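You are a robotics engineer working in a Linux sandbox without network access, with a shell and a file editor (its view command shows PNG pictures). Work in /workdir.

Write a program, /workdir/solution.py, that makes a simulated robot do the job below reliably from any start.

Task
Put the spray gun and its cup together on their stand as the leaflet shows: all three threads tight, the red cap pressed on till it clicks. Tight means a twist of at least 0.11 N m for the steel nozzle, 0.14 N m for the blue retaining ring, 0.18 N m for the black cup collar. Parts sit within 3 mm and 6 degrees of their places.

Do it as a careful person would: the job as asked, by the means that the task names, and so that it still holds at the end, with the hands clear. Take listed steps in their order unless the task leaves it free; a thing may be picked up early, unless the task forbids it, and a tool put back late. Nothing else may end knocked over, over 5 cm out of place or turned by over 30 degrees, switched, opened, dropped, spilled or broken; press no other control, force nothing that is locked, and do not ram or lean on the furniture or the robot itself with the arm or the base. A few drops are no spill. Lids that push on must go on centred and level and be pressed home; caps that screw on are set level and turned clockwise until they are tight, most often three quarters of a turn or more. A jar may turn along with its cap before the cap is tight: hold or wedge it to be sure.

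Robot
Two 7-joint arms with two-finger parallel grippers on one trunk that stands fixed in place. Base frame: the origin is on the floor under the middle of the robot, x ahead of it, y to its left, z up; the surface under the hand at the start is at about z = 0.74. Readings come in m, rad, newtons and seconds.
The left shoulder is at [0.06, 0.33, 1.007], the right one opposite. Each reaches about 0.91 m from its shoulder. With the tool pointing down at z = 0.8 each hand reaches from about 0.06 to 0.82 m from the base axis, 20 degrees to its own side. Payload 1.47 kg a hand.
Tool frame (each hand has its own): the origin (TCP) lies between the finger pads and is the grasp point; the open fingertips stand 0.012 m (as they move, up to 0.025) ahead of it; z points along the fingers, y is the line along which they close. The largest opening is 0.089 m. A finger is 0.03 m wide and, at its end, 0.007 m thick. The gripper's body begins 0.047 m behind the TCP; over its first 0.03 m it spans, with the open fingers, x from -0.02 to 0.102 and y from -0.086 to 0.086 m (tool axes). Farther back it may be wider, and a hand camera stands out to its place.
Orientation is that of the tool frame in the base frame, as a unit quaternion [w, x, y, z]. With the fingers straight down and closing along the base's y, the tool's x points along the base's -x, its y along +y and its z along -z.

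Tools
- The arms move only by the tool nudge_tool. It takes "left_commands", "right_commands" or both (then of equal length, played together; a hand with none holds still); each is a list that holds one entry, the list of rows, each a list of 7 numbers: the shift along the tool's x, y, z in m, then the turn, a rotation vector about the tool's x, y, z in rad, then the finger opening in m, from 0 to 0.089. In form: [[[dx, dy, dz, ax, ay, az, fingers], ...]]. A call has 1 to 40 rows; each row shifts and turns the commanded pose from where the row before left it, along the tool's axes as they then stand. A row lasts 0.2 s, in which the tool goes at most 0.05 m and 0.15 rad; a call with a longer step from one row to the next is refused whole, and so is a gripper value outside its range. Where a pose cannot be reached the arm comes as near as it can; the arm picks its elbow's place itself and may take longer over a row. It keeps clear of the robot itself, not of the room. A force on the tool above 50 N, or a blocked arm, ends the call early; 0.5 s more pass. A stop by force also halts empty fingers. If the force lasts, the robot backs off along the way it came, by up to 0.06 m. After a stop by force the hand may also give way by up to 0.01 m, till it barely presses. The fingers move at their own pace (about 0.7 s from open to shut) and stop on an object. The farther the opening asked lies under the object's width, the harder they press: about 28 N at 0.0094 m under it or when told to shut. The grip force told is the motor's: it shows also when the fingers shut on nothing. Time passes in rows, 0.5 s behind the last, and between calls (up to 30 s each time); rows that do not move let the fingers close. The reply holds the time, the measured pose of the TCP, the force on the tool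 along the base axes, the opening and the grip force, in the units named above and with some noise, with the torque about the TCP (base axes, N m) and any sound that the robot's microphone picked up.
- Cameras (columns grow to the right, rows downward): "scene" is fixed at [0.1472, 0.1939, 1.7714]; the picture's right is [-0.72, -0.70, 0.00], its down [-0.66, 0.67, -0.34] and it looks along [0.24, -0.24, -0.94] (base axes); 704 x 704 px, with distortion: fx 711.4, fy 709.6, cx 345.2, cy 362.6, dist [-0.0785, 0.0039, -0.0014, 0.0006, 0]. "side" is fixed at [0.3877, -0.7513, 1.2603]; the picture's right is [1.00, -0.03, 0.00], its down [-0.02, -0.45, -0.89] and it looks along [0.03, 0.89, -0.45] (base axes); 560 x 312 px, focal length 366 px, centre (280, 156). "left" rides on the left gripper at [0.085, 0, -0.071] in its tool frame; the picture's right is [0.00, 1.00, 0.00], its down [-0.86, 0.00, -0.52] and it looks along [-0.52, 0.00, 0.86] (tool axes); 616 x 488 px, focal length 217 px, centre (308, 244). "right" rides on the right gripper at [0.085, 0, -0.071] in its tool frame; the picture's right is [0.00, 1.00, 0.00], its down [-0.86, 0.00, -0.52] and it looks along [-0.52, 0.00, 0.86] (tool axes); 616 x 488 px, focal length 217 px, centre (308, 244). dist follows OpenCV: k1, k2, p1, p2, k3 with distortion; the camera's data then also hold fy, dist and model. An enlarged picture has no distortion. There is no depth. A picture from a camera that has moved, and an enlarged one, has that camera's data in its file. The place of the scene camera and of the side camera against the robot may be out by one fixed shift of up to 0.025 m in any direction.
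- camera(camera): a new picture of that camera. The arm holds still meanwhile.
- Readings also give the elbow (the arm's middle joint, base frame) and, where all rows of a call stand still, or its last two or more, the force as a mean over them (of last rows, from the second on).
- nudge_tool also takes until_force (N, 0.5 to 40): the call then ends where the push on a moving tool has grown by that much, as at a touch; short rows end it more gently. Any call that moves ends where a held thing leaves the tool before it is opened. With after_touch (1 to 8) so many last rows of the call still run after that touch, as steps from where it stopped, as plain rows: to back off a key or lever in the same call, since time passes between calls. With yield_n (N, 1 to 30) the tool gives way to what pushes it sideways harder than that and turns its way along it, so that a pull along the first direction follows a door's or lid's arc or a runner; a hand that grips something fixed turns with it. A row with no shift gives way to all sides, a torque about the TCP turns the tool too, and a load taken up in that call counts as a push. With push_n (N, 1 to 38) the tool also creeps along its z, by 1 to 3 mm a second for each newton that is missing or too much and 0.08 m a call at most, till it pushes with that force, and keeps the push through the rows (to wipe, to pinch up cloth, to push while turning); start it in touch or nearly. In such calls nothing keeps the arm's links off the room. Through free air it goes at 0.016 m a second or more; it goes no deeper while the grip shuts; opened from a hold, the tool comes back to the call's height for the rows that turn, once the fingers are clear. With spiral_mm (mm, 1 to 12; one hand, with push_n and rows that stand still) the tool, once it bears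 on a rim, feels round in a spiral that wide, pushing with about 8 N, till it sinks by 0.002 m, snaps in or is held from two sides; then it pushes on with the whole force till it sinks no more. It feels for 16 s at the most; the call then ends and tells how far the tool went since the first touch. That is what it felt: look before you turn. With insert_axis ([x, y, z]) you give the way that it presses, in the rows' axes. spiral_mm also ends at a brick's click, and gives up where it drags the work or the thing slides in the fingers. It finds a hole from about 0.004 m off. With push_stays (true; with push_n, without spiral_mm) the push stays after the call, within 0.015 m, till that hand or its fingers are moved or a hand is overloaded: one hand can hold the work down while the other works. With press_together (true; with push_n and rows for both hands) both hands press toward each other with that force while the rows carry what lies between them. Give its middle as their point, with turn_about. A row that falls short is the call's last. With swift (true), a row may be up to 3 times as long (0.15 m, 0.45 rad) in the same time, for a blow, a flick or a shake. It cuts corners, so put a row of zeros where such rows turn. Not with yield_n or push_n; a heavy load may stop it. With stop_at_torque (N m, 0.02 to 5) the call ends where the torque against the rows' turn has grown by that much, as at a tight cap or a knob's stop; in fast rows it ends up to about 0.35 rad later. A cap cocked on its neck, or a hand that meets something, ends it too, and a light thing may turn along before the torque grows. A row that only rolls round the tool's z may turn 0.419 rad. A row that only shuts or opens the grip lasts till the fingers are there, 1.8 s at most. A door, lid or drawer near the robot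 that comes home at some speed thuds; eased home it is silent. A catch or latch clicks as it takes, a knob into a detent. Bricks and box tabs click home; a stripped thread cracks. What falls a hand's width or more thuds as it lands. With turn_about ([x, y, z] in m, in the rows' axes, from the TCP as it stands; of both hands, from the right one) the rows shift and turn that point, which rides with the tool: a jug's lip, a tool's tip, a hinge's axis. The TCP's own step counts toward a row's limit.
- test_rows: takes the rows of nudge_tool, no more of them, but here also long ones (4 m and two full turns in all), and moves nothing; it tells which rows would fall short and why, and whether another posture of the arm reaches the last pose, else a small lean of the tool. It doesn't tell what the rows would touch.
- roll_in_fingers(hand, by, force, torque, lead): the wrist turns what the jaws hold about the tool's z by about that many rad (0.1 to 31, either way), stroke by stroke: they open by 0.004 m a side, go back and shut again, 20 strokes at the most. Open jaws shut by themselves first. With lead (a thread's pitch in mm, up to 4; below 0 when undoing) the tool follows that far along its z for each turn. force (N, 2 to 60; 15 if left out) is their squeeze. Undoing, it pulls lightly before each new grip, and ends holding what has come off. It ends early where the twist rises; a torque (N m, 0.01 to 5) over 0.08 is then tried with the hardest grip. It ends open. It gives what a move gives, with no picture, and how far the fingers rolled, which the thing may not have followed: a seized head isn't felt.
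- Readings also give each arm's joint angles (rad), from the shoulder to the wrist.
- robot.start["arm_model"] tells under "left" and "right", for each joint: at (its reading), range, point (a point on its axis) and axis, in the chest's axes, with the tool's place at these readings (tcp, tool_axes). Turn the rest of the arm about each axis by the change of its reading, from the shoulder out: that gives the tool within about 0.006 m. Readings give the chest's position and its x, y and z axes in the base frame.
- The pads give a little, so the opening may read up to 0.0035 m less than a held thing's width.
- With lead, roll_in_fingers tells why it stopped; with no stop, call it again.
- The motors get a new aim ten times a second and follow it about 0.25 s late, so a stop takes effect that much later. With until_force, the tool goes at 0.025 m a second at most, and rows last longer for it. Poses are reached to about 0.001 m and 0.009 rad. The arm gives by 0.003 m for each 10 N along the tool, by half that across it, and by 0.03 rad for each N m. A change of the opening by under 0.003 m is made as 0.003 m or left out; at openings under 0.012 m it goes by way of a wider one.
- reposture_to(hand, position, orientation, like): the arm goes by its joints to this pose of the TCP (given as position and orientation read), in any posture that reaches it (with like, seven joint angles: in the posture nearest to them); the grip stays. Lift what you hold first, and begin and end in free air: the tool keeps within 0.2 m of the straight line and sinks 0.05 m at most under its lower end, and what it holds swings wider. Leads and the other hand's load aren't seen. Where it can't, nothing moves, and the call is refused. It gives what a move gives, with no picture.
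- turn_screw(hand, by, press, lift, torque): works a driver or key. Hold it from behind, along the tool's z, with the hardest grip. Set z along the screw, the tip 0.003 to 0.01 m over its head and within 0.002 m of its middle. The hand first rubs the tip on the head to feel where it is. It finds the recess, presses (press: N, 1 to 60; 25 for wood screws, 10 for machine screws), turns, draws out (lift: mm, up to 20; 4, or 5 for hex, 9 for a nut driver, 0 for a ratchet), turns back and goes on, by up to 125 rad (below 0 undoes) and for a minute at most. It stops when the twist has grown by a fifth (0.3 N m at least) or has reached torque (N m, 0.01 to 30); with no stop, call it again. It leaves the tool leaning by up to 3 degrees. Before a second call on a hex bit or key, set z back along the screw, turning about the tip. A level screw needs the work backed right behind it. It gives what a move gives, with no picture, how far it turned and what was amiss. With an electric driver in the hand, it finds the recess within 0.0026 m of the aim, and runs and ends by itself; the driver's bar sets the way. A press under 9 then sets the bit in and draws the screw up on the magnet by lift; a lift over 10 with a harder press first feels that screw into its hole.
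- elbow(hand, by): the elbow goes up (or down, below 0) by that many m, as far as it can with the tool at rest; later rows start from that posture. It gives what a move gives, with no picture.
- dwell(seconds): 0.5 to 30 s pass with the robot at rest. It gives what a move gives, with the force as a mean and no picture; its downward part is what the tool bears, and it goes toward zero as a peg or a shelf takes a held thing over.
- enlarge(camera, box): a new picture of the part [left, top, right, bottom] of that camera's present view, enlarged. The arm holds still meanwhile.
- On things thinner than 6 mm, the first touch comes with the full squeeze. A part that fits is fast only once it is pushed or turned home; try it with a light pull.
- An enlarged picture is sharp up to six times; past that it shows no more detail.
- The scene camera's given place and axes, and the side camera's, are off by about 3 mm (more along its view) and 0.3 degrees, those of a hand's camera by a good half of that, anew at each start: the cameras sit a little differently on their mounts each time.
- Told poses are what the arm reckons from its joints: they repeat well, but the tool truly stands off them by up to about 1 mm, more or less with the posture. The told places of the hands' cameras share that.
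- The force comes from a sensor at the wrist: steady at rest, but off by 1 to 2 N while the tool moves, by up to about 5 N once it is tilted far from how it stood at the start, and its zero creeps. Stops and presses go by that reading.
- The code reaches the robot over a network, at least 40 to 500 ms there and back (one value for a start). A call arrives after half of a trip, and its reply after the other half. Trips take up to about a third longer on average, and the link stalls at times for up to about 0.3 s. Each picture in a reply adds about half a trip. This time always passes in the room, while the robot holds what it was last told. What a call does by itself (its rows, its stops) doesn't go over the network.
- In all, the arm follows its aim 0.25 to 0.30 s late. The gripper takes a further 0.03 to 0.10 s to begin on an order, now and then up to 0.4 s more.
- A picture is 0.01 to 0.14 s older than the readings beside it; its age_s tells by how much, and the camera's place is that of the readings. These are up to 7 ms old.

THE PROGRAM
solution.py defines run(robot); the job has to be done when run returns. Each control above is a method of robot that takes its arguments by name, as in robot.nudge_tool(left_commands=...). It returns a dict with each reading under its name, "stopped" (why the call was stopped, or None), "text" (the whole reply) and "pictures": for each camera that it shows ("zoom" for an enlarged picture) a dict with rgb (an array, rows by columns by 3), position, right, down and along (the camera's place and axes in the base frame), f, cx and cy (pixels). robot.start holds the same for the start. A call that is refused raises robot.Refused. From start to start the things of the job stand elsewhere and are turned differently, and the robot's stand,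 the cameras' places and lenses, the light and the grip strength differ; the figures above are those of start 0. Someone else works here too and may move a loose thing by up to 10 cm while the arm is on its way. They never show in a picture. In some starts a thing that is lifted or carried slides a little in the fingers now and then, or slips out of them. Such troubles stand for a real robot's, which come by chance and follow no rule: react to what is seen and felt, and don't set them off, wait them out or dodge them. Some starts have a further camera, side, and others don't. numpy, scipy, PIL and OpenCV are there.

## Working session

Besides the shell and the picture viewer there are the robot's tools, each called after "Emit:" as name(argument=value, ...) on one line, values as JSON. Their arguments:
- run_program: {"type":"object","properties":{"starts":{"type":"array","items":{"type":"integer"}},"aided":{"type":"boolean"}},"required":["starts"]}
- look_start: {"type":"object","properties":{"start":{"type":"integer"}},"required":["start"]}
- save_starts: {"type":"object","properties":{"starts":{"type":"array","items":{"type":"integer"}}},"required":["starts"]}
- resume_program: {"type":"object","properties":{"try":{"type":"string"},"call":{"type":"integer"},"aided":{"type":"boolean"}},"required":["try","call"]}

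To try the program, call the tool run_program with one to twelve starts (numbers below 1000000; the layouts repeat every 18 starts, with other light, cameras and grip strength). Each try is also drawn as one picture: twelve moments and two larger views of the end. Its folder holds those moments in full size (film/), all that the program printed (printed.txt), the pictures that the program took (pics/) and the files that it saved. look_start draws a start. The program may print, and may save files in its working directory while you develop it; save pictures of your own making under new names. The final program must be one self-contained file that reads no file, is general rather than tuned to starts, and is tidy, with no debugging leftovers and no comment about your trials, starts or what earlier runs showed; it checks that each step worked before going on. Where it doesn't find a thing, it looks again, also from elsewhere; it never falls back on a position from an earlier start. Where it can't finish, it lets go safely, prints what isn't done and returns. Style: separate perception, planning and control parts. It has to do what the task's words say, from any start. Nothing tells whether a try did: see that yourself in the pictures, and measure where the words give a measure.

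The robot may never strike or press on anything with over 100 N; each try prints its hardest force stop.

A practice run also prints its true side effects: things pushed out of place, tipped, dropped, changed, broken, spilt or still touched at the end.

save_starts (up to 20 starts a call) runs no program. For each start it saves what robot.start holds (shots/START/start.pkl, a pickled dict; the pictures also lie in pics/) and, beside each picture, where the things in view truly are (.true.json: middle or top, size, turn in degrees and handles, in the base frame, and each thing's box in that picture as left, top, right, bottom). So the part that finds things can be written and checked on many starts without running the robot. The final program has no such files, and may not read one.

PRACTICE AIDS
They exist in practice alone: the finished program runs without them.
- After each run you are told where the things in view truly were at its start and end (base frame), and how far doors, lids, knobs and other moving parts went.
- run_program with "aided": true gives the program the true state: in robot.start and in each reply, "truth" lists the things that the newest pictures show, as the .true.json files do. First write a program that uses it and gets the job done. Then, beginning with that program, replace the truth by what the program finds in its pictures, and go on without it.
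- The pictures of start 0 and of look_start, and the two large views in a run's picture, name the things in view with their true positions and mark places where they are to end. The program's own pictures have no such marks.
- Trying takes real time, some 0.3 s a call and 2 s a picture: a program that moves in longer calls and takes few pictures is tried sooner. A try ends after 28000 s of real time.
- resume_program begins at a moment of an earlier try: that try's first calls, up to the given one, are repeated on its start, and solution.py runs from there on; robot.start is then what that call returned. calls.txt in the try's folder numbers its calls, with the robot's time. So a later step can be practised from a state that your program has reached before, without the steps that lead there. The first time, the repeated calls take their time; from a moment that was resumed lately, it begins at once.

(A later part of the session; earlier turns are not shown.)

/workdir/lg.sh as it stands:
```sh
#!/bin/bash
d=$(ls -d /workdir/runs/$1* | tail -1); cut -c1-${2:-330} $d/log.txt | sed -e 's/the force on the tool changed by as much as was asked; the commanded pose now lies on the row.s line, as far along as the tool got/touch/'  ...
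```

Emit:
run_program(starts=[11,3,6,0], aided=true)

```text
start 11: the program ran to its end; ended at 1046 s after 468 calls; force stops 0; side effects: none; picture: runs/025_start11/film.png
truly, at the start (base frame, m): needle spring middle [0.557, 0.106, 0.76], turned 121.0 degrees; paint needle middle [0.472, -0.03, 0.775], turned -85.0 degrees; white gasket middle [0.477, -0.084, 0.757], turned -85.0 degrees; black baffle ring middle [0.558, -0.16, 0.744], turned -136.0 degrees; brass air cap middle [0.492, -0.229, 0.758], turned -14.0 degrees; grey outer cup middle [0.661, 0.364, 0.772], turned 173.0 degrees; white cup liner middle [0.621, 0.251, 0.769], turned 76.0 degrees; green strainer middle [0.379, -0.06, 0.751], turned 32.0 degrees; yellow cup lid middle [0.397, 0.168, 0.758], turned -155.0 degrees; steel nozzle middle [0.658, -0.078, 0.752], turned 80.0 degrees; blue retaining ring middle [0.486, -0.163, 0.753], turned 58.0 degrees; black cup collar middle [0.674, 0.081, 0.748], turned 142.0 degrees; red spout cap middle [0.47, 0.116, 0.748], turned 96.0 degrees; parts block middle [0.472, -0.035, 0.748], turned -85.0 degrees
truly, at the end (base frame, m): needle spring middle [0.57, 0.055, 0.826], turned 89.0 degrees; paint needle middle [0.57, 0.055, 0.867], turned -81.0 degrees; white gasket middle [0.57, 0.055, 0.867], turned -73.0 degrees; black baffle ring middle [0.57, 0.055, 0.873], turned -113.0 degrees; brass air cap middle [0.57, 0.055, 0.896], turned -89.0 degrees; grey outer cup middle [0.571, 0.16, 0.78], turned -61.0 degrees; white cup liner middle [0.57, 0.16, 0.785], turned -60.0 degrees; green strainer middle [0.57, 0.161, 0.819], turned -82.0 degrees; yellow cup lid middle [0.571, 0.16, 0.834], turned 61.0 degrees;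 steel nozzle middle [0.57, 0.055, 0.89], turned 79.0 degrees; blue retaining ring middle [0.57, 0.055, 0.873], turned 70.0 degrees; black cup collar middle [0.571, 0.16, 0.814], turned 137.0 degrees; red spout cap middle [0.571, 0.16, 0.853], turned 108.0 degrees; white mailer right front ear middle [0.408, 0.583, 0.741], turned to -0.0 degrees (shut 90.0, open 0.0); white mailer right inner wall middle [0.487, 0.519, 0.741], turned to 0.0 degrees (shut 90.0, open 0.0); white mailer right wall top middle [0.487, 0.548, 0.741], turned to 0.0 degrees (shut 90.0, open 0.0)
truly, parts that move: white mailer right front ear turns from 90 (shut) to 0 (open) degrees: -0 at the start, -0 to -0 on the way, -0 at the end; white mailer right inner wall turns from 90 (shut) to 0 (open) degrees: 0 at the start, 0 to 0 on the way, 0 at the end; white mailer right wall top turns from 90 (shut) to 0 (open) degrees: 0 at the start, 0 to 0 on the way, 0 at the end; white mailer right lid wing turns from 90 (shut) to 0 (open) degrees: 0 at the start, 0 to 0 on the way, 0 at the end
[182] Trying again: the brass air cap does not go on.
[211] Trying again: the brass air cap has slid in the fingers.
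[286] Trying again: the grey outer cup has slid in the fingers.
[468] The gun and its cup are assembled.

start 3: the program ran to its end; ended at 284 s after 157 calls; force stops 0; side effects: none; picture: runs/025_start3/film.png
truly, at the start (base frame, m): needle spring middle [0.671, 0.305, 0.752], turned 84.0 degrees; paint needle middle [0.518, -0.023, 0.775], turned -98.0 degrees; white gasket middle [0.51, -0.078, 0.757], turned -98.0 degrees; black baffle ring middle [0.503, -0.174, 0.744], turned 18.0 degrees; brass air cap middle [0.72, -0.053, 0.758], turned -163.0 degrees; grey outer cup middle [0.651, 0.17, 0.772], turned -124.0 degrees; white cup liner middle [0.497, 0.205, 0.769], turned 62.0 degrees; green strainer middle [0.75, 0.25, 0.751], turned -132.0 degrees; yellow cup lid middle [0.426, -0.02, 0.758], turned -142.0 degrees; steel nozzle middle [0.718, -0.265, 0.752], turned -60.0 degrees; blue retaining ring middle [0.759, -0.168, 0.753], turned -16.0 degrees; black cup collar middle [0.734, 0.052, 0.748], turned -77.0 degrees; red spout cap middle [0.66, -0.248, 0.748], turned 77.0 degrees; parts block middle [0.518, -0.028, 0.748], turned -98.0 degrees
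truly, at the end (base frame, m): paint needle middle [0.538, -0.043, 0.76], turned -156.0 degrees; white gasket middle [0.51, -0.078, 0.757], turned -98.0 degrees; black baffle ring middle [0.503, -0.174, 0.744], turned 18.0 degrees; brass air cap middle [0.72, -0.053, 0.758], turned -163.0 degrees; grey outer cup middle [0.651, 0.17, 0.772], turned -124.0 degrees; white cup liner middle [0.497, 0.205, 0.769], turned 62.0 degrees; green strainer middle [0.75, 0.25, 0.751], turned -132.0 degrees; yellow cup lid middle [0.426, -0.02, 0.758], turned -142.0 degrees; steel nozzle middle [0.718, -0.265, 0.752], turned -60.0 degrees; blue retaining ring middle [0.759, -0.168, 0.753], turned -16.0 degrees; black cup collar middle [0.734, 0.052, 0.748], turned -77.0 degrees; red spout cap middle [0.66, -0.248, 0.748], turned 77.0 degrees; white mailer right front ear middle [0.458, 0.483, 0.741], turned to -0.0 degrees (shut 90.0, open 0.0); white mailer right inner wall middle [0.537, 0.419, 0.741], turned to 0.0 degrees (shut 90.0, open 0.0); white mailer right wall top middle [0.537, 0.448, 0.741], turned to 0.0 degrees (shut 90.0, open 0.0); white mailer front wall middle [0.457, 0.59, 0.741], turned to 0.0 degrees (shut 90.0, open 0.0)
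truly, parts that move: white mailer right front ear turns from 90 (shut) to 0 (open) degrees: -0 at the start, -0 to -0 on the way, -0 at the end; white mailer right inner wall turns from 90 (shut) to 0 (open) degrees: 0 at the start, 0 to 0 on the way, 0 at the end; white mailer right wall top turns from 90 (shut) to 0 (open) degrees: 0 at the start, 0 to 0 on the way, 0 at the end; white mailer right back ear turns from 90 (shut) to 0 (open) degrees: 0 at the start, 0 to 0 on the way, 0 at the end; white mailer front wall turns from 90 (shut) to 0 (open) degrees: 0 at the start, 0 to 0 on the way, 0 at the end
[53] Trying again: the needle spring has slid in the fingers.
[104] Trying again: the right arm was stopped: stopped in row 6 (right hand): the held thing left the tool; the commanded pose is now the measured one.
[120] Trying again: the paint needle is not where it was.
[130] Trying again: the paint needle was not found.
[144] Trying again: the paint needle is not where it was.
[154] Giving up: the paint needle was not found.
[157] Not done: fit the paint needle, fit the white gasket, fit the black baffle ring, fit the steel nozzle, fit the brass air cap, fit the blue retaining ring, fit the grey outer cup, fit the white cup liner, fit the green strainer, fit the yellow cup lid, fit the black cup collar, fit the red spout cap.

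start 6: the program ran to its end; ended at 874 s after 388 calls; force stops 0; side effects: none; picture: runs/025_start6/film.png
truly, at the start (base frame, m): needle spring middle [0.479, -0.062, 0.752], turned 15.0 degrees; paint needle middle [0.501, 0.057, 0.775], turned -81.0 degrees; white gasket middle [0.51, 0.003, 0.757], turned -81.0 degrees; black baffle ring middle [0.726, -0.11, 0.744], turned 4.0 degrees; brass air cap middle [0.414, 0.075, 0.758], turned 51.0 degrees; grey outer cup middle [0.438, 0.209, 0.772], turned 11.0 degrees; white cup liner middle [0.505, 0.329, 0.769], turned 38.0 degrees; green strainer middle [0.559, 0.207, 0.751], turned -22.0 degrees; yellow cup lid middle [0.612, 0.342, 0.758], turned 147.0 degrees; steel nozzle middle [0.476, -0.192, 0.752], turned 72.0 degrees; blue retaining ring middle [0.775, 0.093, 0.753], turned 98.0 degrees; black cup collar middle [0.751, -0.003, 0.748], turned 42.0 degrees; red spout cap middle [0.431, -0.031, 0.748], turned 33.0 degrees; parts block middle [0.502, 0.052, 0.748], turned -81.0 degrees
truly, at the end (base frame, m): needle spring middle [0.62, 0.005, 0.826], turned 13.0 degrees; paint needle middle [0.62, 0.005, 0.867], turned -81.0 degrees; white gasket middle [0.62, 0.005, 0.867], turned -70.0 degrees; black baffle ring middle [0.62, 0.005, 0.873], turned 15.0 degrees; brass air cap middle [0.62, 0.005, 0.896], turned 88.0 degrees; grey outer cup middle [0.621, 0.11, 0.78], turned -49.0 degrees; white cup liner middle [0.621, 0.109, 0.785], turned -139.0 degrees; green strainer middle [0.621, 0.109, 0.819], turned 171.0 degrees; yellow cup lid middle [0.621, 0.109, 0.834], turned -44.0 degrees; steel nozzle middle [0.62, 0.005, 0.89], turned 70.0 degrees; blue retaining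 ring middle [0.62, 0.005, 0.873], turned 72.0 degrees; black cup collar middle [0.621, 0.11, 0.814], turned -27.0 degrees; red spout cap middle [0.621, 0.109, 0.853], turned 54.0 degrees; white mailer right front ear middle [0.458, 0.533, 0.741], turned to -0.0 degrees (shut 90.0, open 0.0); white mailer right inner wall middle [0.537, 0.469, 0.741], turned to 0.0 degrees (shut 90.0, open 0.0); white mailer right wall top middle [0.537, 0.498, 0.741], turned to 0.0 degrees (shut 90.0, open 0.0)
truly, parts that move: white mailer right front ear turns from 90 (shut) to 0 (open) degrees: -0 at the start, -0 to -0 on the way, -0 at the end; white mailer right inner wall turns from 90 (shut) to 0 (open) degrees: 0 at the start, 0 to 0 on the way, 0 at the end; white mailer right wall top turns from 90 (shut) to 0 (open) degrees: 0 at the start, 0 to 0 on the way, 0 at the end; white mailer right outer wall turns from 90 (shut) to 0 (open) degrees: -0 at the start, -0 to -0 on the way, -0 at the end
[388] The gun and its cup are assembled.

start 0: the program ran to its end; ended at 941 s after 371 calls; force stops 0; side effects: none; picture: runs/025_start0/film.png
truly, at the start (base frame, m): needle spring middle [0.427, 0.088, 0.752], turned -104.0 degrees; paint needle middle [0.393, -0.004, 0.775], turned -119.0 degrees; white gasket middle [0.367, -0.052, 0.757], turned -119.0 degrees; black baffle ring middle [0.401, -0.244, 0.744], turned 102.0 degrees; brass air cap middle [0.448, -0.179, 0.758], turned 33.0 degrees; grey outer cup middle [0.344, 0.193, 0.772], turned 19.0 degrees; white cup liner middle [0.519, 0.297, 0.769], turned 87.0 degrees; green strainer middle [0.431, 0.207, 0.751], turned -112.0 degrees; yellow cup lid middle [0.377, 0.347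, 0.758], turned -87.0 degrees; steel nozzle middle [0.305, 0.014, 0.752], turned 163.0 degrees; blue retaining ring middle [0.649, -0.053, 0.753], turned -92.0 degrees; black cup collar middle [0.618, 0.176, 0.748], turned 78.0 degrees; red spout cap middle [0.645, -0.176, 0.748], turned -102.0 degrees; parts block middle [0.391, -0.009, 0.748], turned -119.0 degrees
truly, at the end (base frame, m): needle spring middle [0.52, 0.005, 0.826], turned -99.0 degrees; paint needle middle [0.52, 0.005, 0.867], turned -144.0 degrees; white gasket middle [0.52, 0.005, 0.867], turned -120.0 degrees; black baffle ring middle [0.52, 0.006, 0.873], turned 125.0 degrees; brass air cap middle [0.52, 0.005, 0.896], turned -88.0 degrees; grey outer cup middle [0.52, 0.11, 0.78], turned -40.0 degrees; white cup liner middle [0.52, 0.109, 0.785], turned -87.0 degrees; green strainer middle [0.521, 0.11, 0.819], turned 77.0 degrees; yellow cup lid middle [0.52, 0.11, 0.834], turned 82.0 degrees; steel nozzle middle [0.52, 0.005, 0.89], turned 173.0 degrees; blue retaining ring middle [0.52, 0.005, 0.873], turned -82.0 degrees; black cup collar middle [0.52, 0.11, 0.814], turned 14.0 degrees; red spout cap middle [0.52, 0.11, 0.853], turned -74.0 degrees; white mailer right front ear middle [0.358, 0.533, 0.741], turned to -0.0 degrees (shut 90.0, open 0.0); white mailer right inner wall middle [0.437, 0.469, 0.741], turned to 0.0 degrees (shut 90.0, open 0.0); white mailer right wall top middle [0.437, 0.498, 0.741], turned to 0.0 degrees (shut 90.0, open 0.0)
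truly, parts that move: white mailer right front ear turns from 90 (shut) to 0 (open) degrees: -0 at the start, -0 to -0 on the way, -0 at the end; white mailer right inner wall turns from 90 (shut) to 0 (open) degrees: 0 at the start, 0 to 0 on the way, 0 at the end; white mailer right wall top turns from 90 (shut) to 0 (open) degrees: 0 at the start, 0 to 0 on the way, 0 at the end
[56] Trying again: the needle spring has slid in the fingers.
[371] The gun and its cup are assembled.
```

```bash
cd /workdir; for s in 3; do ./lg.sh 025_start$s 260 | grep -v -E "state"; done; grep -E "^(9[0-9]|10[0-9]) " runs/025_start3/trace.txt | cut -c1-150
```

```text
[27] calibrate ([2.0, 0.5, -2.6, -2.6, -2.2, -3.3], [[620.2, -45.1, 884.0], [620.1, 60.3, 748.0]])
[41] calibrate ([-0.0, 1.1, 3.9, 3.1, -1.1, -3.4], [[620.3, -44.7, 884.0], [620.0, 59.9, 748.0]])
[41] survey: missing [] sheets 3 clutter 4608 block True
[41] plan needle spring [672.4, 305.7, 740.0] left roll 0.6 lean 0 aside 0 room 25 t 59.8
[44]   measure needle spring v044 ([671.5, 305.1, 740.0], 'shift', [-0.9, -0.5, 0.0], 0.68) true ([-0.5, -0.1, 0.0], 0)
[46]   measure needle spring v046 ([671.0, 305.7, 740.0], 'shift', [-0.5, 0.5, 0.0], 0.88) true ([0.0, -0.7, 0.0], 0)
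[50]   in hand needle spring v050 w 0.0093 grip 20.6 seen-exp [-0.1, 0.4, 0.0] 0.91 true-exp ([-0.4, 0.1, 0.0], 0)
[53]   in hand needle spring v053 w 0.0093 grip 20.7 seen-exp [6.5, 0.3, 0.0] 0.7 true-exp ([-0.7, -0.6, 0.2], 0)
[53] PRINT Trying again: the needle spring has slid in the fingers.
[53] plan needle spring [454.0, 81.5, 740.0] left roll 0.6 lean 0 aside 0 room 40 t 92.4
[71] survey: missing [] sheets 3 clutter 7016 block True
[71] plan needle spring [455.1, 81.0, 740.0] left roll 0.4 lean 0 aside 0 room 43 t 122.7
[74]   measure needle spring v074 ([455.0, 80.8, 740.0], 'shift', [-0.1, -0.3, 0.0], 0.78) true ([-0.0, -0.8, 0.0], 0)
[76]   measure needle spring v076 ([454.4, 80.7, 740.0], 'shift', [-0.6, -0.0, 0.0], 0.91) true ([0.6, -0.7, 0.0], 0)
[82]   in hand needle spring v082 w 0.0093 grip 20.9 seen-exp [-0.1, 0.1, -0.0] 0.9 true-exp ([-1.0, -0.3, -0.0], 1)
[85]   in hand needle spring v085 w 0.0093 grip 21.0 seen-exp [-0.4, -0.0, -0.0] 0.84 true-exp ([-0.6, 0.6, -0.5], 1)
[90]   lowered [0.0, 0.3, -10.7] F [-2.6  1.3  0.8]
[92] plan paint needle [518.4, -23.3, 746.0] right roll 0.4 lean 0 aside 0 room 11 t 167.1
[97]   measure paint needle v097 ([518.6, -22.9, 746.0], 'shift', [0.2, 0.5, 0.0], 0.77) true ([-0.6, -0.1, 0.0], 0)
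[99]   measure paint needle v099 ([518.5, -23.2, 746.0], 'shift', [-0.2, -0.3, 0.0], 0.8) true ([-0.5, 0.2, 0.0], 0)
[103]   in hand paint needle v103 w 0.0093 grip 20.6 seen-exp [0.6, 0.7, -0.0] 0.59 true-exp ([0.4, 0.1, -0.0], 1)
[104]     right | stopped in row 6 (right hand): the held thing left the tool; the commanded pose is now the measured one | F [-0.8, -0.3, -0.1]
[104] PRINT Trying again: the right arm was stopped: stopped in row 6 (right hand): the held thing left the tool; the commanded pose is now the measured one.
[116] survey: missing [] sheets 3 clutter 8208 block True
[116] plan paint needle [530.0, -24.3, 746.0] right roll 0.4 lean 0 aside 0 room 11 t 206.3
[120]   measure paint needle v120 None true ([8.0, -18.7, 7.0], 90)
[120] PRINT Trying again: the paint needle is not where it was.
[130] survey: missing ['paint needle'] sheets 2 clutter 3680 block True
[130] PRINT Trying again: the paint needle was not found.
[141] survey: missing [] sheets 3 clutter 4824 block True
[141] plan paint needle [533.5, -33.3, 746.0] right roll 0.4 lean 0 aside 0 room 11 t 244.4
[144]   measure paint needle v144 None true ([4.5, -9.7, 7.0], 90)
[144] PRINT Trying again: the paint needle is not where it was.
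[154] survey: missing ['paint needle'] sheets 3 clutter 6853 block True
[154] PRINT Giving up: the paint needle was not found.
[157] PRINT Not done: fit the paint needle, fit the white gasket, fit the black baffle ring, fit the steel nozzle, fit the brass air cap, fit the blue retaining ring, fit the grey outer cup, fit the white cup liner, fit the green strainer, fit the yellow cup l
90 163.8 nudge_tool left [620.3, -44.7, 912.3] w 0.0093 21.1 F [-2.6, 1.3, 0.8] T [0.03, 0.07, 0.0] J [1.026, 0.998, -0.935, 0.972, 0.747, 1.471, 2.39
91 165.8 nudge_tool left [620.3, -44.7, 912.3] w 0.0188 0.1 F [0.0, 0.2, 0.0] T [-0.01, 0.0, 0.0] J [1.026, 0.998, -0.935, 0.972, 0.747, 1.471, 2.389]
92 167.1 nudge_tool left [620.9, -44.7, 938.1] w 0.0188 0.1 F [-0.1, 0.1, 0.0] T [0.01, -0.01, 0.0] J [0.991, 0.986, -0.93, 0.895, 0.731, 1.534, 2.412
93 168.7 nudge_tool left [620.2, -45.0, 956.6] w 0.0191 0.1 F [0.2, 0.2, -0.3] T [-0.01, 0.03, 0.0] J [0.962, 0.983, -0.923, 0.826, 0.724, 1.587, 2.43
94 172.9 nudge_tool left [331.4, 421.4, 1077.8] w 0.0191 0.1 F [-0.1, -0.1, -0.6] T [0.02, -0.01, -0.01] J [2.039, 0.794, -2.646, 2.283, 0.349, 1.585,
95 174.7 elbow right [330.0, -419.6, 1078.9] w 0.0887 0.0 F [-1.1, -0.3, 0.6] T [0.04, -0.15, 0.0] J [-0.086, -0.675, -0.159, 2.299, -0.099, 1.51, -2.
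96 178.3 nudge_tool right [517.9, -22.5, 980.3] w 0.0188 0.0 F [-0.3, -0.5, 0.1] T [0.07, -0.04, -0.01] J [0.36, 0.278, 0.265, 1.662, -0.072, 1.216, -
97 178.3 enlarge right [517.9, -22.5, 980.3] w 0.0188 0.0 F [-0.3, -0.5, 0.1] T [0.07, -0.04, -0.01] J [0.36, 0.278, 0.265, 1.662, -0.072, 1.216, -2.6
98 180.8 nudge_tool right [518.9, -23.3, 845.7] w 0.0188 0.1 F [-0.2, -0.2, 0.4] T [0.03, -0.03, 0.0] J [0.36, 0.421, 0.255, 1.866, -0.138, 0.871, -2.
99 180.8 enlarge right [518.9, -23.3, 845.7] w 0.0188 0.1 F [-0.2, -0.2, 0.4] T [0.03, -0.03, 0.0] J [0.36, 0.421, 0.255, 1.866, -0.138, 0.871, -2.649
100 184.8 nudge_tool right [519.4, -23.4, 792.9] w 0.0188 0.1 F [-0.6, -0.4, 0.5] T [0.06, -0.09, 0.0] J [0.367, 0.515, 0.243, 1.892, -0.176, 0.752, -
101 186.0 nudge_tool right [518.3, -22.9, 793.1] w 0.0188 0.1 F [-0.8, -0.4, 0.6] T [0.06, -0.12, 0.0] J [0.368, 0.513, 0.243, 1.895, -0.176, 0.752, -
102 187.6 nudge_tool right [518.4, -22.9, 793.1] w 0.0093 20.6 F [-0.9, -0.6, 0.6] T [0.07, -0.12, 0.0] J [0.368, 0.513, 0.243, 1.895, -0.176, 0.752, 
103 187.6 enlarge right [518.4, -22.9, 793.1] w 0.0093 20.6 F [-0.9, -0.6, 0.6] T [0.07, -0.12, 0.0] J [0.368, 0.513, 0.243, 1.895, -0.176, 0.752, -2.
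104 189.8 nudge_tool right [518.6, -24.2, 915.1] w 0.0023 0.1 F [-0.8, -0.3, -0.1] T [0.03, -0.1, 0.0] J [0.321, 0.326, 0.298, 1.791, -0.105, 1.038, -
105 191.4 nudge_tool right [517.9, -24.3, 957.2] w 0.0023 0.1 F [-0.4, -0.3, 0.7] T [0.04, -0.06, 0.0] J [0.316, 0.286, 0.309, 1.723, -0.091, 1.145, -
106 193.9 nudge_tool right [550.7, -180.1, 1150.2] w 0.0023 0.0 F [-0.8, 0.1, 0.5] T [-0.02, -0.12, 0.0] J [0.129, 0.187, 0.199, 1.285, -0.035, 1.677,
107 202.7 nudge_tool left [499.4, 235.1, 1134.5] w 0.0191 0.1 F [-0.1, 0.3, 0.0] T [-0.03, -0.01, 0.0] J [2.531, 0.105, -2.374, 1.641, 0.07, 1.576, -1
108 206.3 nudge_tool left [548.9, 179.5, 1151.0] w 0.0191 0.1 F [-0.2, 0.1, -0.2] T [-0.01, -0.03, -0.01] J [2.604, -0.302, -2.073, 1.286, -0.265, 1.7
109 206.3 enlarge left [548.9, 179.5, 1151.0] w 0.0191 0.1 F [-0.2, 0.1, -0.2] T [-0.01, -0.03, -0.01] J [2.604, -0.302, -2.073, 1.286, -0.265, 1.702,
```

```bash
cd /workdir; ./lg.sh 025_start11 220 | grep -v -E "state|measure" | sed -e 's/seen-exp/s/;s/true-exp/t/'
```

```text
[27] calibrate ([-0.1, 0.2, -0.6, -0.3, -4.0, 4.5], [[569.7, 54.8, 884.0], [569.7, 160.4, 748.0]])
[41] calibrate ([-0.2, 0.7, -0.7, -4.9, -1.9, 3.6], [[570.0, 54.3, 884.0], [569.9, 159.2, 748.0]])
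[41] survey: missing [] sheets 1 clutter 8006 block True
[41] plan needle spring [557.5, 106.3, 748.0] left roll 1.1 lean 21 aside 0 room 5 t 53.9
[50]   in hand needle spring v050 w 0.0091 grip 19.5 s [-0.7, -0.4, 0.3] 0.81 t ([-0.8, -0.2, 0.3], 0)
[51] plan needle spring [403.8, -203.5, 740.0] right roll 5.7 lean 0 aside 0 room 46 t 88.4
[55] plan needle spring [404.1, -203.6, 740.0] right roll 5.7 lean 0 aside 0 room 46 t 99.6
[66]   in hand needle spring v066 w 0.0091 grip 19.4 s [1.3, 0.3, -0.0] 0.81 t ([-0.1, 0.3, -0.0], 0)
[69]   in hand needle spring v069 w 0.0091 grip 19.3 s [0.2, -0.0, 0.0] 0.73 t ([0.3, 1.2, -0.0], 0)
[73]   lowered [0.5, 0.5, -11.8] F [1.8 2.4 0.1]
[75] plan paint needle [471.0, -29.7, 746.0] right roll 5.7 lean 0 aside 0 room 11 t 131.2
[86]   in hand paint needle v086 w 0.0091 grip 15.4 s [0.7, -0.4, -0.0] 0.48 t ([-1.6, -0.0, 2.0], 1)
[89]   in hand paint needle v089 w 0.0091 grip 15.7 s [0.7, -0.4, 0.0] 0.46 t ([-2.4, 0.2, 1.6], 0)
[93]   lowered [-0.5, -1.6, -19.7] F [ 0.1 -0.2 -0.3]
[96]   fitted paint needle v096 rise 0.5 support 0.69 true ([0.0, 0.7, 0.0], 0, -81.0)
[96] plan white gasket [475.8, -84.2, 756.0] right roll 3.6 lean 0 aside 0 room 6 t 167.4
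[104]   in hand white gasket v104 w 0.03 grip 21.7 s [-0.1, -0.2, -0.0] 0.87 t ([0.9, -0.5, 0.0], 1)
[107]   in hand white gasket v107 w 0.03 grip 21.1 s [0.0, -0.1, -0.0] 0.75 t ([0.2, -1.2, -0.3], 1)
[112]   lowered [-0.6, 0.0, -15.3] F [ 0.1 -0.1  0. ]
[115]   fitted white gasket v115 rise 0.5 support 0.80 true ([0.0, 0.7, 0.0], 0, -73.0)
[115] plan black baffle ring [556.9, -160.0, 740.0] right roll 2.7 lean 0 aside 0 room 17 t 196.4
[125]   in hand black baffle ring v125 w 0.03 grip 18.9 s [0.2, -0.2, -0.0] 0.8 t ([1.0, -0.3, -0.0], 0)
[128]   in hand black baffle ring v128 w 0.03 grip 18.7 s [0.1, -0.1, -0.0] 0.81 t ([0.7, -0.1, 0.1], 0)
[130]   lowered [0.6, 0.0, -15.1] F [-0.9 -0.7  3.4]
[133]   fitted black baffle ring v133 rise 0.0 support 0.79 true ([0.0, 0.7, 0.0], 0, -113.0)
[133] plan steel nozzle [657.6, -77.5, 740.0] right roll 3.1 lean 0 aside 0 room 21 t 223.2
[145]   in hand steel nozzle v145 w 0.0211 grip 24.3 s [-0.6, -0.1, -0.0] 0.83 t ([-0.1, -0.2, 0.0], 0)
[148]   in hand steel nozzle v148 w 0.0211 grip 24.8 s [-0.1, -0.4, 0.0] 0.77 t ([0.5, -0.8, -0.2], 1)
[152]   lowered [0.6, 0.5, -1.4] F [-0.3  0.   0.3]
[153]     roll_in_fingers right | fingers rolled: 18.5 strokes: 7 | F [-0.2, -0.2, 0.0]
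[154]     roll_in_fingers right | fingers rolled: 0.175 strokes: 2 stopped: the twist at the wrist rose to the torque asked for | F [0.2, -0.2, -0.1]
[155]     roll_in_fingers right | fingers rolled: 0.017 strokes: 2 stopped: the twist at the wrist rose to the torque asked for | F [0.1, -0.1, 0.0]
[156]     roll_in_fingers right | fingers rolled: 0.0 strokes: 2 stopped: the twist at the wrist rose to the torque asked for | F [0.2, -0.2, -0.1]
[159]   fitted steel nozzle v159 rise -1.0 support 0.85 true ([0.0, 0.7, 0.0], 0, 79.0)
[159] plan brass air cap [490.8, -228.2, 740.0] right roll 4.5 lean 0 aside 0 room 25 t 355.1
[169]   in hand brass air cap v169 w 0.0269 grip 24.2 s [0.1, -0.0, -0.0] 0.68 t ([-0.5, -0.7, 0.0], 0)
[172]   in hand brass air cap v172 w 0.0269 grip 23.8 s [1.3, -0.2, -0.0] 0.58 t ([0.3, -0.4, 1.7], 0)
[182]   lowered [-0.0, -0.1, -1.0] F [0.5 0.8 0.4]
[182] PRINT Trying again: the brass air cap does not go on.
[182] plan brass air cap [403.8, -203.5, 740.0] right roll 3.1 lean 0 aside 0 room 54 t 405.4
[198] survey: missing [] sheets 1 clutter 9397 block True
[198] plan brass air cap [403.4, -203.7, 740.0] right roll 0.4 lean 0 aside 0 room 44 t 427.9
[208]   in hand brass air cap v208 w 0.0269 grip 19.6 s [0.1, -0.1, -0.0] 0.73 t ([-0.3, 1.0, 0.0], 0)
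[211]   in hand brass air cap v211 w 0.0269 grip 19.5 s [2.4, -0.6, 0.0] 0.57 t ([-0.5, 0.9, 4.3], 0)
[211] PRINT Trying again: the brass air cap has slid in the fingers.
[211] plan brass air cap [403.8, -203.5, 740.0] right roll 0.4 lean 0 aside 0 room 44 t 456.6
[229] survey: missing [] sheets 2 clutter 8873 block True
[229] plan brass air cap [404.1, -203.2, 740.0] right roll 0.4 lean 0 aside 0 room 44 t 485.3
[237]   in hand brass air cap v237 w 0.0269 grip 23.9 s [-0.3, -0.2, -0.0] 0.73 t ([-0.1, 0.9, 0.0], 0)
[240]   in hand brass air cap v240 w 0.0269 grip 23.8 s [-0.4, -0.1, -0.0] 0.71 t ([-0.6, -0.7, 0.1], 0)
[245]   lowered [0.7, -0.0, -6.1] F [-0.4 -0.5  2.9]
[248]   fitted brass air cap v248 rise -0.5 support 0.71 true ([0.0, 0.7, 0.0], 0, -89.0) 90
[248] plan blue retaining ring [485.3, -163.2, 740.0] right roll 3.4 lean 0 aside 0 room 19 t 528.6
[259]   in hand blue retaining ring v259 w 0.0427 grip 22.0 s [-0.1, 0.1, 0.0] 0.56 t ([0.6, -0.8, -0.0], 0)
[262]   in hand blue retaining ring v262 w 0.0427 grip 21.6 s [-0.2, -0.4, 0.0] 0.5 t ([0.4, -0.3, 0.6], 0)
[267]   lowered [0.0, -0.1, -19.6] F [0.2 0.3 0.5]
[268]     roll_in_fingers right | fingers rolled: 18.326 strokes: 7 | F [0.3, 0.0, 0.2]
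[269]     roll_in_fingers right | fingers rolled: 0.349 strokes: 2 stopped: the twist at the wrist rose to the torque asked for | F [0.3, 0.0, 0.2]
[270]     roll_in_fingers right | fingers rolled: 0.017 strokes: 2 stopped: the twist at the wrist rose to the torque asked for | F [0.1, -0.2, 0.3]
[271]     roll_in_fingers right | fingers rolled: 0.0 strokes: 2 stopped: the twist at the wrist rose to the torque asked for | F [0.2, 0.0, 0.2]
[274]   fitted blue retaining ring v274 rise 1.0 support 0.91 true ([0.0, 0.7, 0.0], 0, 70.0) -89.0
[274] plan grey outer cup [661.2, 364.5, 740.0] left roll 5.9 lean 0 aside 0 room 52 t 673.3
[283]   in hand grey outer cup v283 w 0.0509 grip 24.4 s [-1.2, -0.7, -0.0] 0.37 t ([-1.7, -0.4, -0.0], 0)
[286]   in hand grey outer cup v286 w 0.0509 grip 24.2 s [4.9, -0.2, 0.0] 0.38 t ([-1.2, -0.4, 7.5], 0)
[286] PRINT Trying again: the grey outer cup has slid in the fingers.
[286] plan grey outer cup [463.2, -203.5, 740.0] right roll 4.7 lean 0 aside 0 room 78 t 695.7
[304] survey: missing [] sheets 1 clutter 6047 block True
[304] plan grey outer cup [464.0, -203.7, 740.0] right roll 0.4 lean 0 aside 0 room 63 t 724.2
[317]   in hand grey outer cup v317 w 0.0516 grip 24.2 s [-0.1, 0.2, 0.0] 0.41 t ([0.3, 0.7, 0.0], 0)
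[321]   in hand grey outer cup v321 w 0.0516 grip 24.0 s [0.8, -0.4, -0.0] 0.55 t ([0.6, 0.4, -0.8], 0)
[325]   lowered [0.2, -0.3, -0.4] F [ 0.1 -0.2  3.1]
[328]   fitted grey outer cup v328 rise 1.5 support 0.71 true ([0.1, 0.8, 0.0], 0, 106.0)
[328] plan white cup liner [620.8, 251.5, 740.0] left roll 5.9 lean 0 aside 0 room 41 t 768.7
[337]   in hand white cup liner v337 w 0.0468 grip 12.3 s [-0.4, -0.9, 0.0] 0.39 t ([-0.6, 0.7, 0.0], 0)
[340]   in hand white cup liner v340 w 0.0468 grip 12.5 s [-0.4, -0.9, -0.0] 0.38 t ([-1.3, -0.5, 0.0], 1)
[345]   lowered [-0.0, 0.9, 15.1] F [-0.2 -0.3  0.7]
[348]   fitted white cup liner v348 rise 1.5 support 0.68 true ([0.3, 0.6, 0.0], 0, 110.0)
[348] plan green strainer [377.6, -58.7, 740.0] left roll 5.2 lean 0 aside 0 room 58 t 805.5
[358]   in hand green strainer v358 w 0.012 grip 20.6 s [-0.1, -0.1, -0.0] 0.83 t ([-0.5, 0.0, -0.0], 0)
[361]   in hand green strainer v361 w 0.0115 grip 20.7 s [0.2, -0.1, 0.0] 0.86 t ([-0.7, -0.3, 0.5], 0)
[363]   lowered [0.6, -0.5, 60.3] F [-0.3 -0.1  1. ]
[366]   fitted green strainer v366 rise 1.0 support 0.86 true ([1.3, -0.4, 0.0], 0, 63.0)
[366] plan yellow cup lid [395.9, 168.6, 740.0] left roll 5.2 lean 0 aside 0 room 36 t 833.3
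[374]   in hand yellow cup lid v374 w 0.0413 grip 14.0 s [-0.5, 0.0, 0.0] 0.84 t ([-0.8, 0.3, 0.0], 0)
[377]   in hand yellow cup lid v377 w 0.0413 grip 13.8 s [-0.5, 0.1, 0.0] 0.83 t ([-1.0, -0.1, -0.4], 0)
[382]   lowered [0.5, 0.2, 67.2] F [-0.6 -0.3  1.1]
[385]   fitted yellow cup lid v385 rise 0.5 support 0.87 true ([1.3, 0.6, -0.0], 0, -144.0)
[385] plan black cup collar [674.9, 80.3, 740.0] left roll 3.4 lean 0 aside 0 room 23 t 861.2
[395]   in hand black cup collar v395 w 0.06 grip 21.9 s [-0.5, -0.0, 0.0] 0.52 t ([1.8, -0.9, -0.0], 0)
[398]   in hand black cup collar v398 w 0.06 grip 22.0 s [-0.3, -0.1, -0.0] 0.51 t ([1.4, -0.8, 0.3], 0)
[405]   lowered [1.9, -1.4, 62.0] F [-0.6 -0.4  1.2]
[420]   fitted black cup collar v420 rise 0.0 support 0.63 true ([0.3, -0.4, -0.7], 0, 148.0)
[436]   stroke [(-0.03, 0.16), (-0.03, 0.16), (0.04, 0.11), (0.25, -0.13), (0.31, -0.18), (0.37, -0.25)] F [ 0.5 -1.6  0.7] [ 0.7  0.1 -0.1] [ 0.91  0.88  0.13  1.62 -1.86  1.03  2.44]
[444] plan red spout cap [469.5, 116.3, 740.0] left roll 1.5 lean 0 aside 0 room 21 t 1011.0
[451]   in hand red spout cap v451 w 0.0216 grip 19.2 s [-0.1, -0.2, -0.0] 0.72 t ([0.2, 0.2, 0.0], 0)
[455]   in hand red spout cap v455 w 0.0216 grip 19.3 s [-0.0, -0.2, -0.0] 0.69 t ([0.9, 0.5, -0.3], 0)
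[460]   lowered [0.4, -0.3, 97.9] F [-0.9 -0.3  1.9]
[462]     left | heard: snap | F [-3.5, 0.4, 10.2]
[466]   fitted red spout cap v466 rise 0.5 support 0.81 true ([1.3, -0.4, 0.2], 0, 108.0)
[468] PRINT The gun and its cup are assembled.
```

```bash
cd /workdir; grep -E "^(17[0-9]|18[0-5]) " runs/025_start11/trace.txt | cut -c1-130; for s in 6 0; do ./lg.sh 025_start$s 200 | grep -E "in hand|PRINT|lean [1-9]|fitted|stroke|roll_in|heard" | sed -e 's/seen-exp/s/;s/true-exp/t/;s/in hand //;s/grip //;s/stopped: the twist at the wrist rose to the torque asked for/TQ/;s/support //' | awk '{$2=""; print}' | cut -c1-150; done
```

```text
170 371.4 nudge_tool right [491.3, -229.1, 969.0] w 0.0269 24.0 F [0.1, -0.1, -0.6] T [0.03, 0.0, -0.01] J [0.386, -0.091, -0.148,
171 375.7 nudge_tool right [569.8, 54.2, 945.7] w 0.0269 23.8 F [0.1, -0.1, -0.5] T [0.02, 0.0, 0.0] J [0.574, 0.627, 0.108, 1.23,
172 375.7 enlarge right [569.8, 54.2, 945.7] w 0.0269 23.8 F [0.1, -0.1, -0.5] T [0.02, 0.0, 0.0] J [0.574, 0.627, 0.108, 1.23, -0
173 377.1 nudge_tool right [569.4, 53.3, 943.3] w 0.0269 23.6 F [0.1, -0.1, -0.5] T [0.04, 0.0, 0.0] J [0.574, 0.609, 0.106, 1.264
174 378.1 nudge_tool right [570.1, 54.2, 942.9] w 0.0269 24.6 F [0.1, 0.0, -0.4] T [0.02, 0.0, 0.0] J [0.572, 0.628, 0.11, 1.236, 
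175 379.2 nudge_tool right [569.1, 54.4, 942.9] w 0.0269 24.2 F [0.0, 0.0, -0.3] T [0.02, -0.02, 0.0] J [0.578, 0.621, 0.106, 1.24
176 380.2 nudge_tool right [569.9, 54.1, 942.9] w 0.0269 23.8 F [0.0, 0.0, -0.3] T [0.01, -0.01, 0.0] J [0.574, 0.614, 0.106, 1.26
177 383.9 nudge_tool right [570.0, 54.1, 920.2] w 0.0269 24.2 F [0.1, -0.1, 0.2] T [0.07, 0.0, 0.0] J [0.574, 0.632, 0.106, 1.293,
178 389.6 nudge_tool right [569.1, 53.4, 920.2] w 0.0269 24.2 F [1.1, 0.9, -0.4] T [0.05, -0.03, -0.01] J [0.569, 0.618, 0.11, 1.3
179 391.1 nudge_tool right [569.1, 53.4, 920.1] w 0.0269 23.4 F [0.4, 0.2, 0.2] T [0.04, -0.03, 0.01] J [0.569, 0.618, 0.11, 1.318
180 398.3 nudge_tool right [570.0, 54.6, 920.0] w 0.0269 23.7 F [-0.1, -0.9, 1.3] T [0.05, 0.0, -0.01] J [0.572, 0.628, 0.11, 1.3,
181 399.8 nudge_tool right [569.9, 54.6, 920.0] w 0.0269 23.8 F [0.0, -0.4, 0.5] T [0.04, -0.01, 0.0] J [0.572, 0.628, 0.11, 1.3, 
182 405.4 nudge_tool right [569.0, 53.4, 920.0] w 0.0269 24.2 F [0.5, 0.8, 0.4] T [0.04, -0.04, 0.01] J [0.564, 0.607, 0.115, 1.34
183 407.0 nudge_tool right [568.6, 53.7, 968.9] w 0.0269 23.7 F [0.0, -0.3, -0.3] T [0.06, -0.01, 0.0] J [0.567, 0.588, 0.119, 1.2
184 410.6 nudge_tool right [403.2, -204.9, 799.7] w 0.0269 24.1 F [0.0, -0.2, -0.4] T [0.04, -0.01, -0.01] J [0.351, -0.017, 0.0, 
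185 413.3 nudge_tool right [403.6, -203.9, 783.2] w 0.0269 24.2 F [-0.4, -0.2, 0.6] T [0.07, -0.04, 0.0] J [0.349, 0.038, 0.002, 2
[49]  spring v049 w 0.0092 20.8 s [0.5, -0.1, 0.0] 0.78 t ([-1.3, -0.6, -0.0], 0)
[52]  spring v052 w 0.0092 21.1 s [0.5, 0.0, 0.0] 0.71 t ([-1.0, -0.3, 0.3], 0)
[66]  needle v066 w 0.0092 20.1 s [0.3, 0.1, -0.0] 0.57 t ([-0.3, 0.4, 0.0], 0)
[69]  needle v069 w 0.0092 20.1 s [0.3, 0.0, -0.0] 0.64 t ([0.1, -0.3, 0.3], 0)
[77]  paint needle v077 rise 0.0 0.75 true ([0.2, 0.3, 0.0], 0, -81.0)
[85]  gasket v085 w 0.03 16.1 s [0.1, 0.0, -0.0] 0.9 t ([-0.2, 0.2, -0.0], 1)
[88]  gasket v088 w 0.03 16.2 s [0.1, 0.1, -0.0] 0.85 t ([-0.4, -0.6, 0.3], 1)
[95]  white gasket v095 rise 0.5 0.84 true ([0.2, 0.3, 0.0], 0, -70.0)
[105]  baffle ring v105 w 0.0296 16.4 s [0.1, 0.0, 0.0] 0.81 t ([0.0, 0.1, 0.0], 0)
[108]  baffle ring v108 w 0.0296 16.4 s [0.2, 0.1, 0.0] 0.81 t ([0.0, -0.3, 0.2], 0)
[116]  black baffle ring v116 rise 0.5 0.89 true ([0.5, 0.2, 0.0], 0, 16.0)
[128]  nozzle v128 w 0.0204 16.5 s [0.4, -0.0, 0.0] 0.74 t ([-0.1, -0.2, -0.0], 0)
[131]  nozzle v131 w 0.0204 16.7 s [0.3, -0.1, -0.0] 0.78 t ([-0.0, -0.3, -0.5], 1)
[137]  right | fingers rolled: 18.169 strokes: 8 TQ | F [0.2, 0.5, 0.5]
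[138]  right | fingers rolled: 0.017 strokes: 2 TQ | F [0.2, 0.1, 0.4]
[139]  right | fingers rolled: 0.017 strokes: 2 TQ | F [-0.1, 0.1, 0.3]
[142]  steel nozzle v142 rise -1.5 0.87 true ([0.5, 0.2, 0.0], 0, 70.0)
[152]  air cap v152 w 0.0268 16.6 s [0.5, -0.1, -0.0] 0.78 t ([-0.6, 0.2, 0.0], 0)
[156]  air cap v156 w 0.0268 16.6 s [0.8, -0.1, 0.0] 0.79 t ([0.1, -0.2, 0.8], 0)
[161]  brass air cap v161 rise -0.5 0.84 true ([0.2, 0.3, 0.0], 0, 88.0) 88
[161]  blue retaining ring [775.1, 91.9, 740.0] left roll 3.6 lean 14 aside 0 room 20 t 339.5
[171]  retaining ring v171 w 0.0424 16.4 s [-0.3, 0.1, -0.1] 0.74 t ([-1.1, -0.3, -0.3], 0)
[190]  retaining ring v190 w 0.0428 17.0 s [0.4, 0.0, 0.0] 0.72 t ([0.6, 0.6, 0.0], 0)
[193]  retaining ring v193 w 0.0428 17.0 s [0.2, 0.2, 0.0] 0.61 t ([0.6, 0.0, 0.1], 0)
[199]  right | fingers rolled: 16.93 strokes: 6 | F [-0.1, 0.4, 0.8]
[200]  right | fingers rolled: 1.501 strokes: 3 TQ | F [0.0, 0.7, 1.0]
[201]  right | fingers rolled: 0.017 strokes: 2 TQ | F [0.1, 0.6, 1.0]
[202]  right | fingers rolled: 0.017 strokes: 2 TQ | F [-0.1, 0.7, 1.0]
[205]  blue retaining ring v205 rise -0.5 0.74 true ([0.5, 0.2, 0.0], 0, 72.0) 88.0
[214]  outer cup v214 w 0.0512 16.4 s [-0.1, -0.2, -0.0] 0.44 t ([0.4, 0.3, 0.0], 0)
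[217]  outer cup v217 w 0.0512 16.7 s [-0.3, 0.3, -0.0] 0.42 t ([0.5, -0.3, 0.7], 1)
[225]  grey outer cup v225 rise 1.5 0.85 true ([0.0, 0.6, 0.0], 0, 114.0)
[233]  cup liner v233 w 0.0472 12.0 s [0.3, 1.1, -0.0] 0.44 t ([0.4, 0.4, -0.0], 0)
[236]  cup liner v236 w 0.0472 10.9 s [0.4, -1.2, -0.0] 0.45 t ([0.3, -0.7, 0.1], 0)
[244]  white cup liner v244 rise 1.5 0.87 true ([-1.0, -0.4, 0.0], 0, 23.0)
[253]  strainer v253 w 0.012 16.3 s [0.1, -0.2, 0.0] 0.87 t ([0.0, 0.3, -0.0], 0)
[256]  strainer v256 w 0.012 16.9 s [0.2, -0.2, 0.0] 0.86 t ([-0.2, -0.2, -0.0], 0)
[264]  green strainer v264 rise -0.5 0.84 true ([0.0, 0.6, 0.0], 0, -27.0)
[272]  cup lid v272 w 0.042 12.4 s [0.2, 0.3, -0.0] 0.67 t ([0.2, -0.1, -0.0], 0)
[275]  cup lid v275 w 0.042 12.5 s [0.2, -0.4, 0.0] 0.62 t ([-0.0, 0.4, -0.0], 0)
[283]  yellow cup lid v283 rise -1.0 0.85 true ([1.0, 0.6, -0.0], 0, 119.0)
[283]  black cup collar [751.3, -4.1, 740.0] right roll 2.9 lean 14 aside 0 room 21 t 637.4
[297]  cup collar v297 w 0.06 16.8 s [0.5, 0.3, 0.1] 0.57 t ([1.2, -0.4, 0.3], 0)
[315]  cup collar v315 w 0.0592 16.9 s [0.1, -0.1, 0.0] 0.54 t ([0.4, -0.8, 0.0], 0)
[318]  cup collar v318 w 0.0592 16.3 s [0.0, -0.3, -0.0] 0.65 t ([0.4, 0.4, 0.6], 0)
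[340]  black cup collar v340 rise 1.5 0.80 true ([0.0, -0.4, -0.7], 0, -12.0)
[355]  [(0.01, -0.06), (-0.01, -0.03), (-0.07, -0.04), (0.21, -0.31), (0.26, -0.32), (0.31, -0.38), (0.45, -0.49)] F [-0.2 -0.8 0.1] [-1. 1.7 2.5] [ 0
[373]  spout cap v373 w 0.0216 16.8 s [-0.3, 0.2, 0.0] 0.87 t ([-0.3, 0.4, -0.0], 0)
[376]  spout cap v376 w 0.0216 16.5 s [-0.3, 0.0, 0.0] 0.91 t ([-0.2, 0.4, -0.6], 0)
[382]  | heard: snap | F [-2.0, 0.2, 10.1]
[386]  red spout cap v386 rise -1.5 0.97 true ([1.0, -0.4, 0.2], 0, 54.0)
[388]  The gun and its cup are assembled.
[53]  spring v053 w 0.0092 20.7 s [-0.1, 0.0, 0.0] 0.9 t ([-0.3, -0.4, -0.0], 0)
[56]  spring v056 w 0.0092 21.1 s [-1.5, -0.1, -0.0] 0.69 t ([-0.5, 0.4, 0.2], 0)
[56]  Trying again: the needle spring has slid in the fingers.
[82]  spring v082 w 0.0092 21.7 s [0.7, -0.1, 0.0] 0.79 t ([0.5, -0.0, 0.0], 0)
[85]  spring v085 w 0.0092 21.3 s [-0.8, -0.1, -0.0] 0.63 t ([-0.4, 0.1, -0.0], 0)
[103]  needle v103 w 0.0092 19.9 s [0.7, 0.2, -0.0] 0.6 t ([-1.4, 0.4, 2.0], 0)
[106]  needle v106 w 0.0092 19.9 s [0.5, 0.1, 0.0] 0.66 t ([-1.7, 0.4, 2.3], 0)
[114]  paint needle v114 rise 0.0 0.67 true ([0.5, -0.4, 0.0], 0, -144.0)
[121]  gasket v121 w 0.0295 16.5 s [-0.3, -0.4, -0.0] 0.92 t ([-0.6, 0.7, -0.0], 0)
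[124]  gasket v124 w 0.0295 16.4 s [-0.4, -0.2, -0.0] 0.81 t ([-0.8, -0.1, 0.2], 0)
[131]  white gasket v131 rise -0.5 0.83 true ([0.5, -0.4, 0.0], 0, -120.0)
[139]  baffle ring v139 w 0.0293 16.1 s [0.2, -0.4, -0.0] 0.79 t ([-0.2, 0.0, 0.0], 0)
[142]  baffle ring v142 w 0.0293 16.3 s [0.5, -0.1, -0.0] 0.83 t ([-0.2, 0.0, 0.1], 0)
[148]  black baffle ring v148 rise -0.5 0.87 true ([0.5, 0.6, 0.0], 0, 126.0)
[159]  nozzle v159 w 0.0208 16.5 s [-0.0, 0.2, -0.0] 0.86 t ([0.1, 0.3, -0.0], 1)
[162]  nozzle v162 w 0.0208 16.3 s [-0.1, -0.0, -0.0] 0.79 t ([0.1, 0.1, -0.4], 1)
[168]  left | fingers rolled: 18.797 strokes: 8 TQ | F [-0.3, 0.4, 0.4]
[169]  left | fingers rolled: 0.017 strokes: 2 TQ | F [0.2, 0.7, 0.3]
[170]  left | fingers rolled: 0.593 strokes: 1 | F [0.3, 0.7, 0.3]
[173]  steel nozzle v173 rise 1.5 0.86 true ([0.4, -0.2, 0.0], 0, 173.0)
[185]  air cap v185 w 0.0272 17.1 s [0.7, -0.0, -0.0] 0.74 t ([-0.0, 0.0, -0.0], 0)
[188]  air cap v188 w 0.0272 16.7 s [0.2, -0.3, 0.0] 0.75 t ([0.1, 0.3, 0.4], 0)
[196]  brass air cap v196 rise 0.0 0.75 true ([0.5, 0.6, 0.0], 0, -89.0) 91
[210]  retaining ring v210 w 0.0428 16.8 s [0.0, -0.3, -0.0] 0.59 t ([0.4, -0.0, 0.0], 0)
[213]  retaining ring v213 w 0.0425 15.8 s [-0.0, 0.8, -0.0] 0.55 t ([0.7, -0.4, 0.1], 0)
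[217]  left | fingers rolled: 17.279 strokes: 7 | F [-0.1, 0.3, 0.8]
[218]  left | fingers rolled: 1.466 strokes: 3 TQ | F [0.3, 0.6, 0.6]
[219]  left | fingers rolled: 0.017 strokes: 2 TQ | F [0.2, 0.2, 0.7]
[220]  left | fingers rolled: 0.017 strokes: 2 TQ | F [0.2, 0.2, 0.4]
[223]  blue retaining ring v223 rise 1.0 0.79 true ([0.4, -0.2, 0.0], 0, -82.0) -88.0
[231]  outer cup v231 w 0.052 17.9 s [1.2, -0.1, 0.0] 0.44 t ([-0.8, -0.7, -0.0], 0)
[235]  outer cup v235 w 0.052 17.6 s [-0.2, 0.2, -0.0] 0.49 t ([-0.1, -0.8, -0.5], 0)
[241]  grey outer cup v241 rise 2.5 0.71 true ([0.5, -0.5, 0.0], 0, 122.0)
[249]  cup liner v249 w 0.0475 10.6 s [0.1, -0.2, 0.0] 0.43 t ([0.7, 0.1, 0.0], 0)
[253]  cup liner v253 w 0.0475 10.6 s [0.2, -0.3, 0.0] 0.4 t ([1.1, 0.5, 0.4], 0)
[258]  white cup liner v258 rise 1.0 0.49 true ([1.5, -0.5, 0.0], 0, 73.0)
[266]  strainer v266 w 0.012 16.2 s [0.0, -0.1, -0.0] 0.87 t ([0.5, -0.6, 0.0], 1)
[270]  strainer v270 w 0.0115 16.5 s [-0.2, 0.2, -0.0] 0.82 t ([0.7, -0.7, 0.4], 1)
[275]  green strainer v275 rise -0.5 0.77 true ([1.5, -0.5, 0.0], 0, -121.0)
[287]  cup lid v287 w 0.042 12.7 s [-0.3, -0.1, -0.0] 0.83 t ([0.1, 0.1, 0.0], 0)
[291]  cup lid v291 w 0.042 12.3 s [-0.3, 0.1, -0.0] 0.76 t ([0.4, -0.7, -0.1], 0)
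[299]  yellow cup lid v299 rise 0.0 0.85 true ([0.5, 0.5, -0.0], 0, -114.0)
[307]  cup collar v307 w 0.0592 17.2 s [-0.9, 0.0, 0.0] 0.5 t ([1.2, 0.1, -0.0], 0)
[310]  cup collar v310 w 0.0587 16.5 s [0.7, -0.5, -0.0] 0.48 t ([1.0, -0.3, 0.5], 0)
[327]  black cup collar v327 rise 0.5 0.68 true ([1.5, -0.5, -0.7], 0, 24.0)
[342]  [(0.02, -0.02), (0.01, -0.05), (-0.02, 0.0), (0.26, -0.28), (0.35, -0.35), (0.43, -0.47)] F [0.5 0.8 1.1] [-0.9 0.3 -0.5] [ 0.82 0.73 0.26 1.93
[358]  spout cap v358 w 0.022 15.8 s [-0.1, 0.0, -0.0] 0.92 t ([0.4, -0.5, 0.0], 0)
[361]  spout cap v361 w 0.022 15.9 s [-0.7, -0.1, 0.0] 0.88 t ([-0.1, -0.3, -0.5], 0)
[365]  | heard: snap | F [-2.1, -3.1, 11.4]
[369]  red spout cap v369 rise 0.0 0.88 true ([0.4, -0.4, 0.2], 0, -74.0)
[371]  The gun and its cup are assembled.
```

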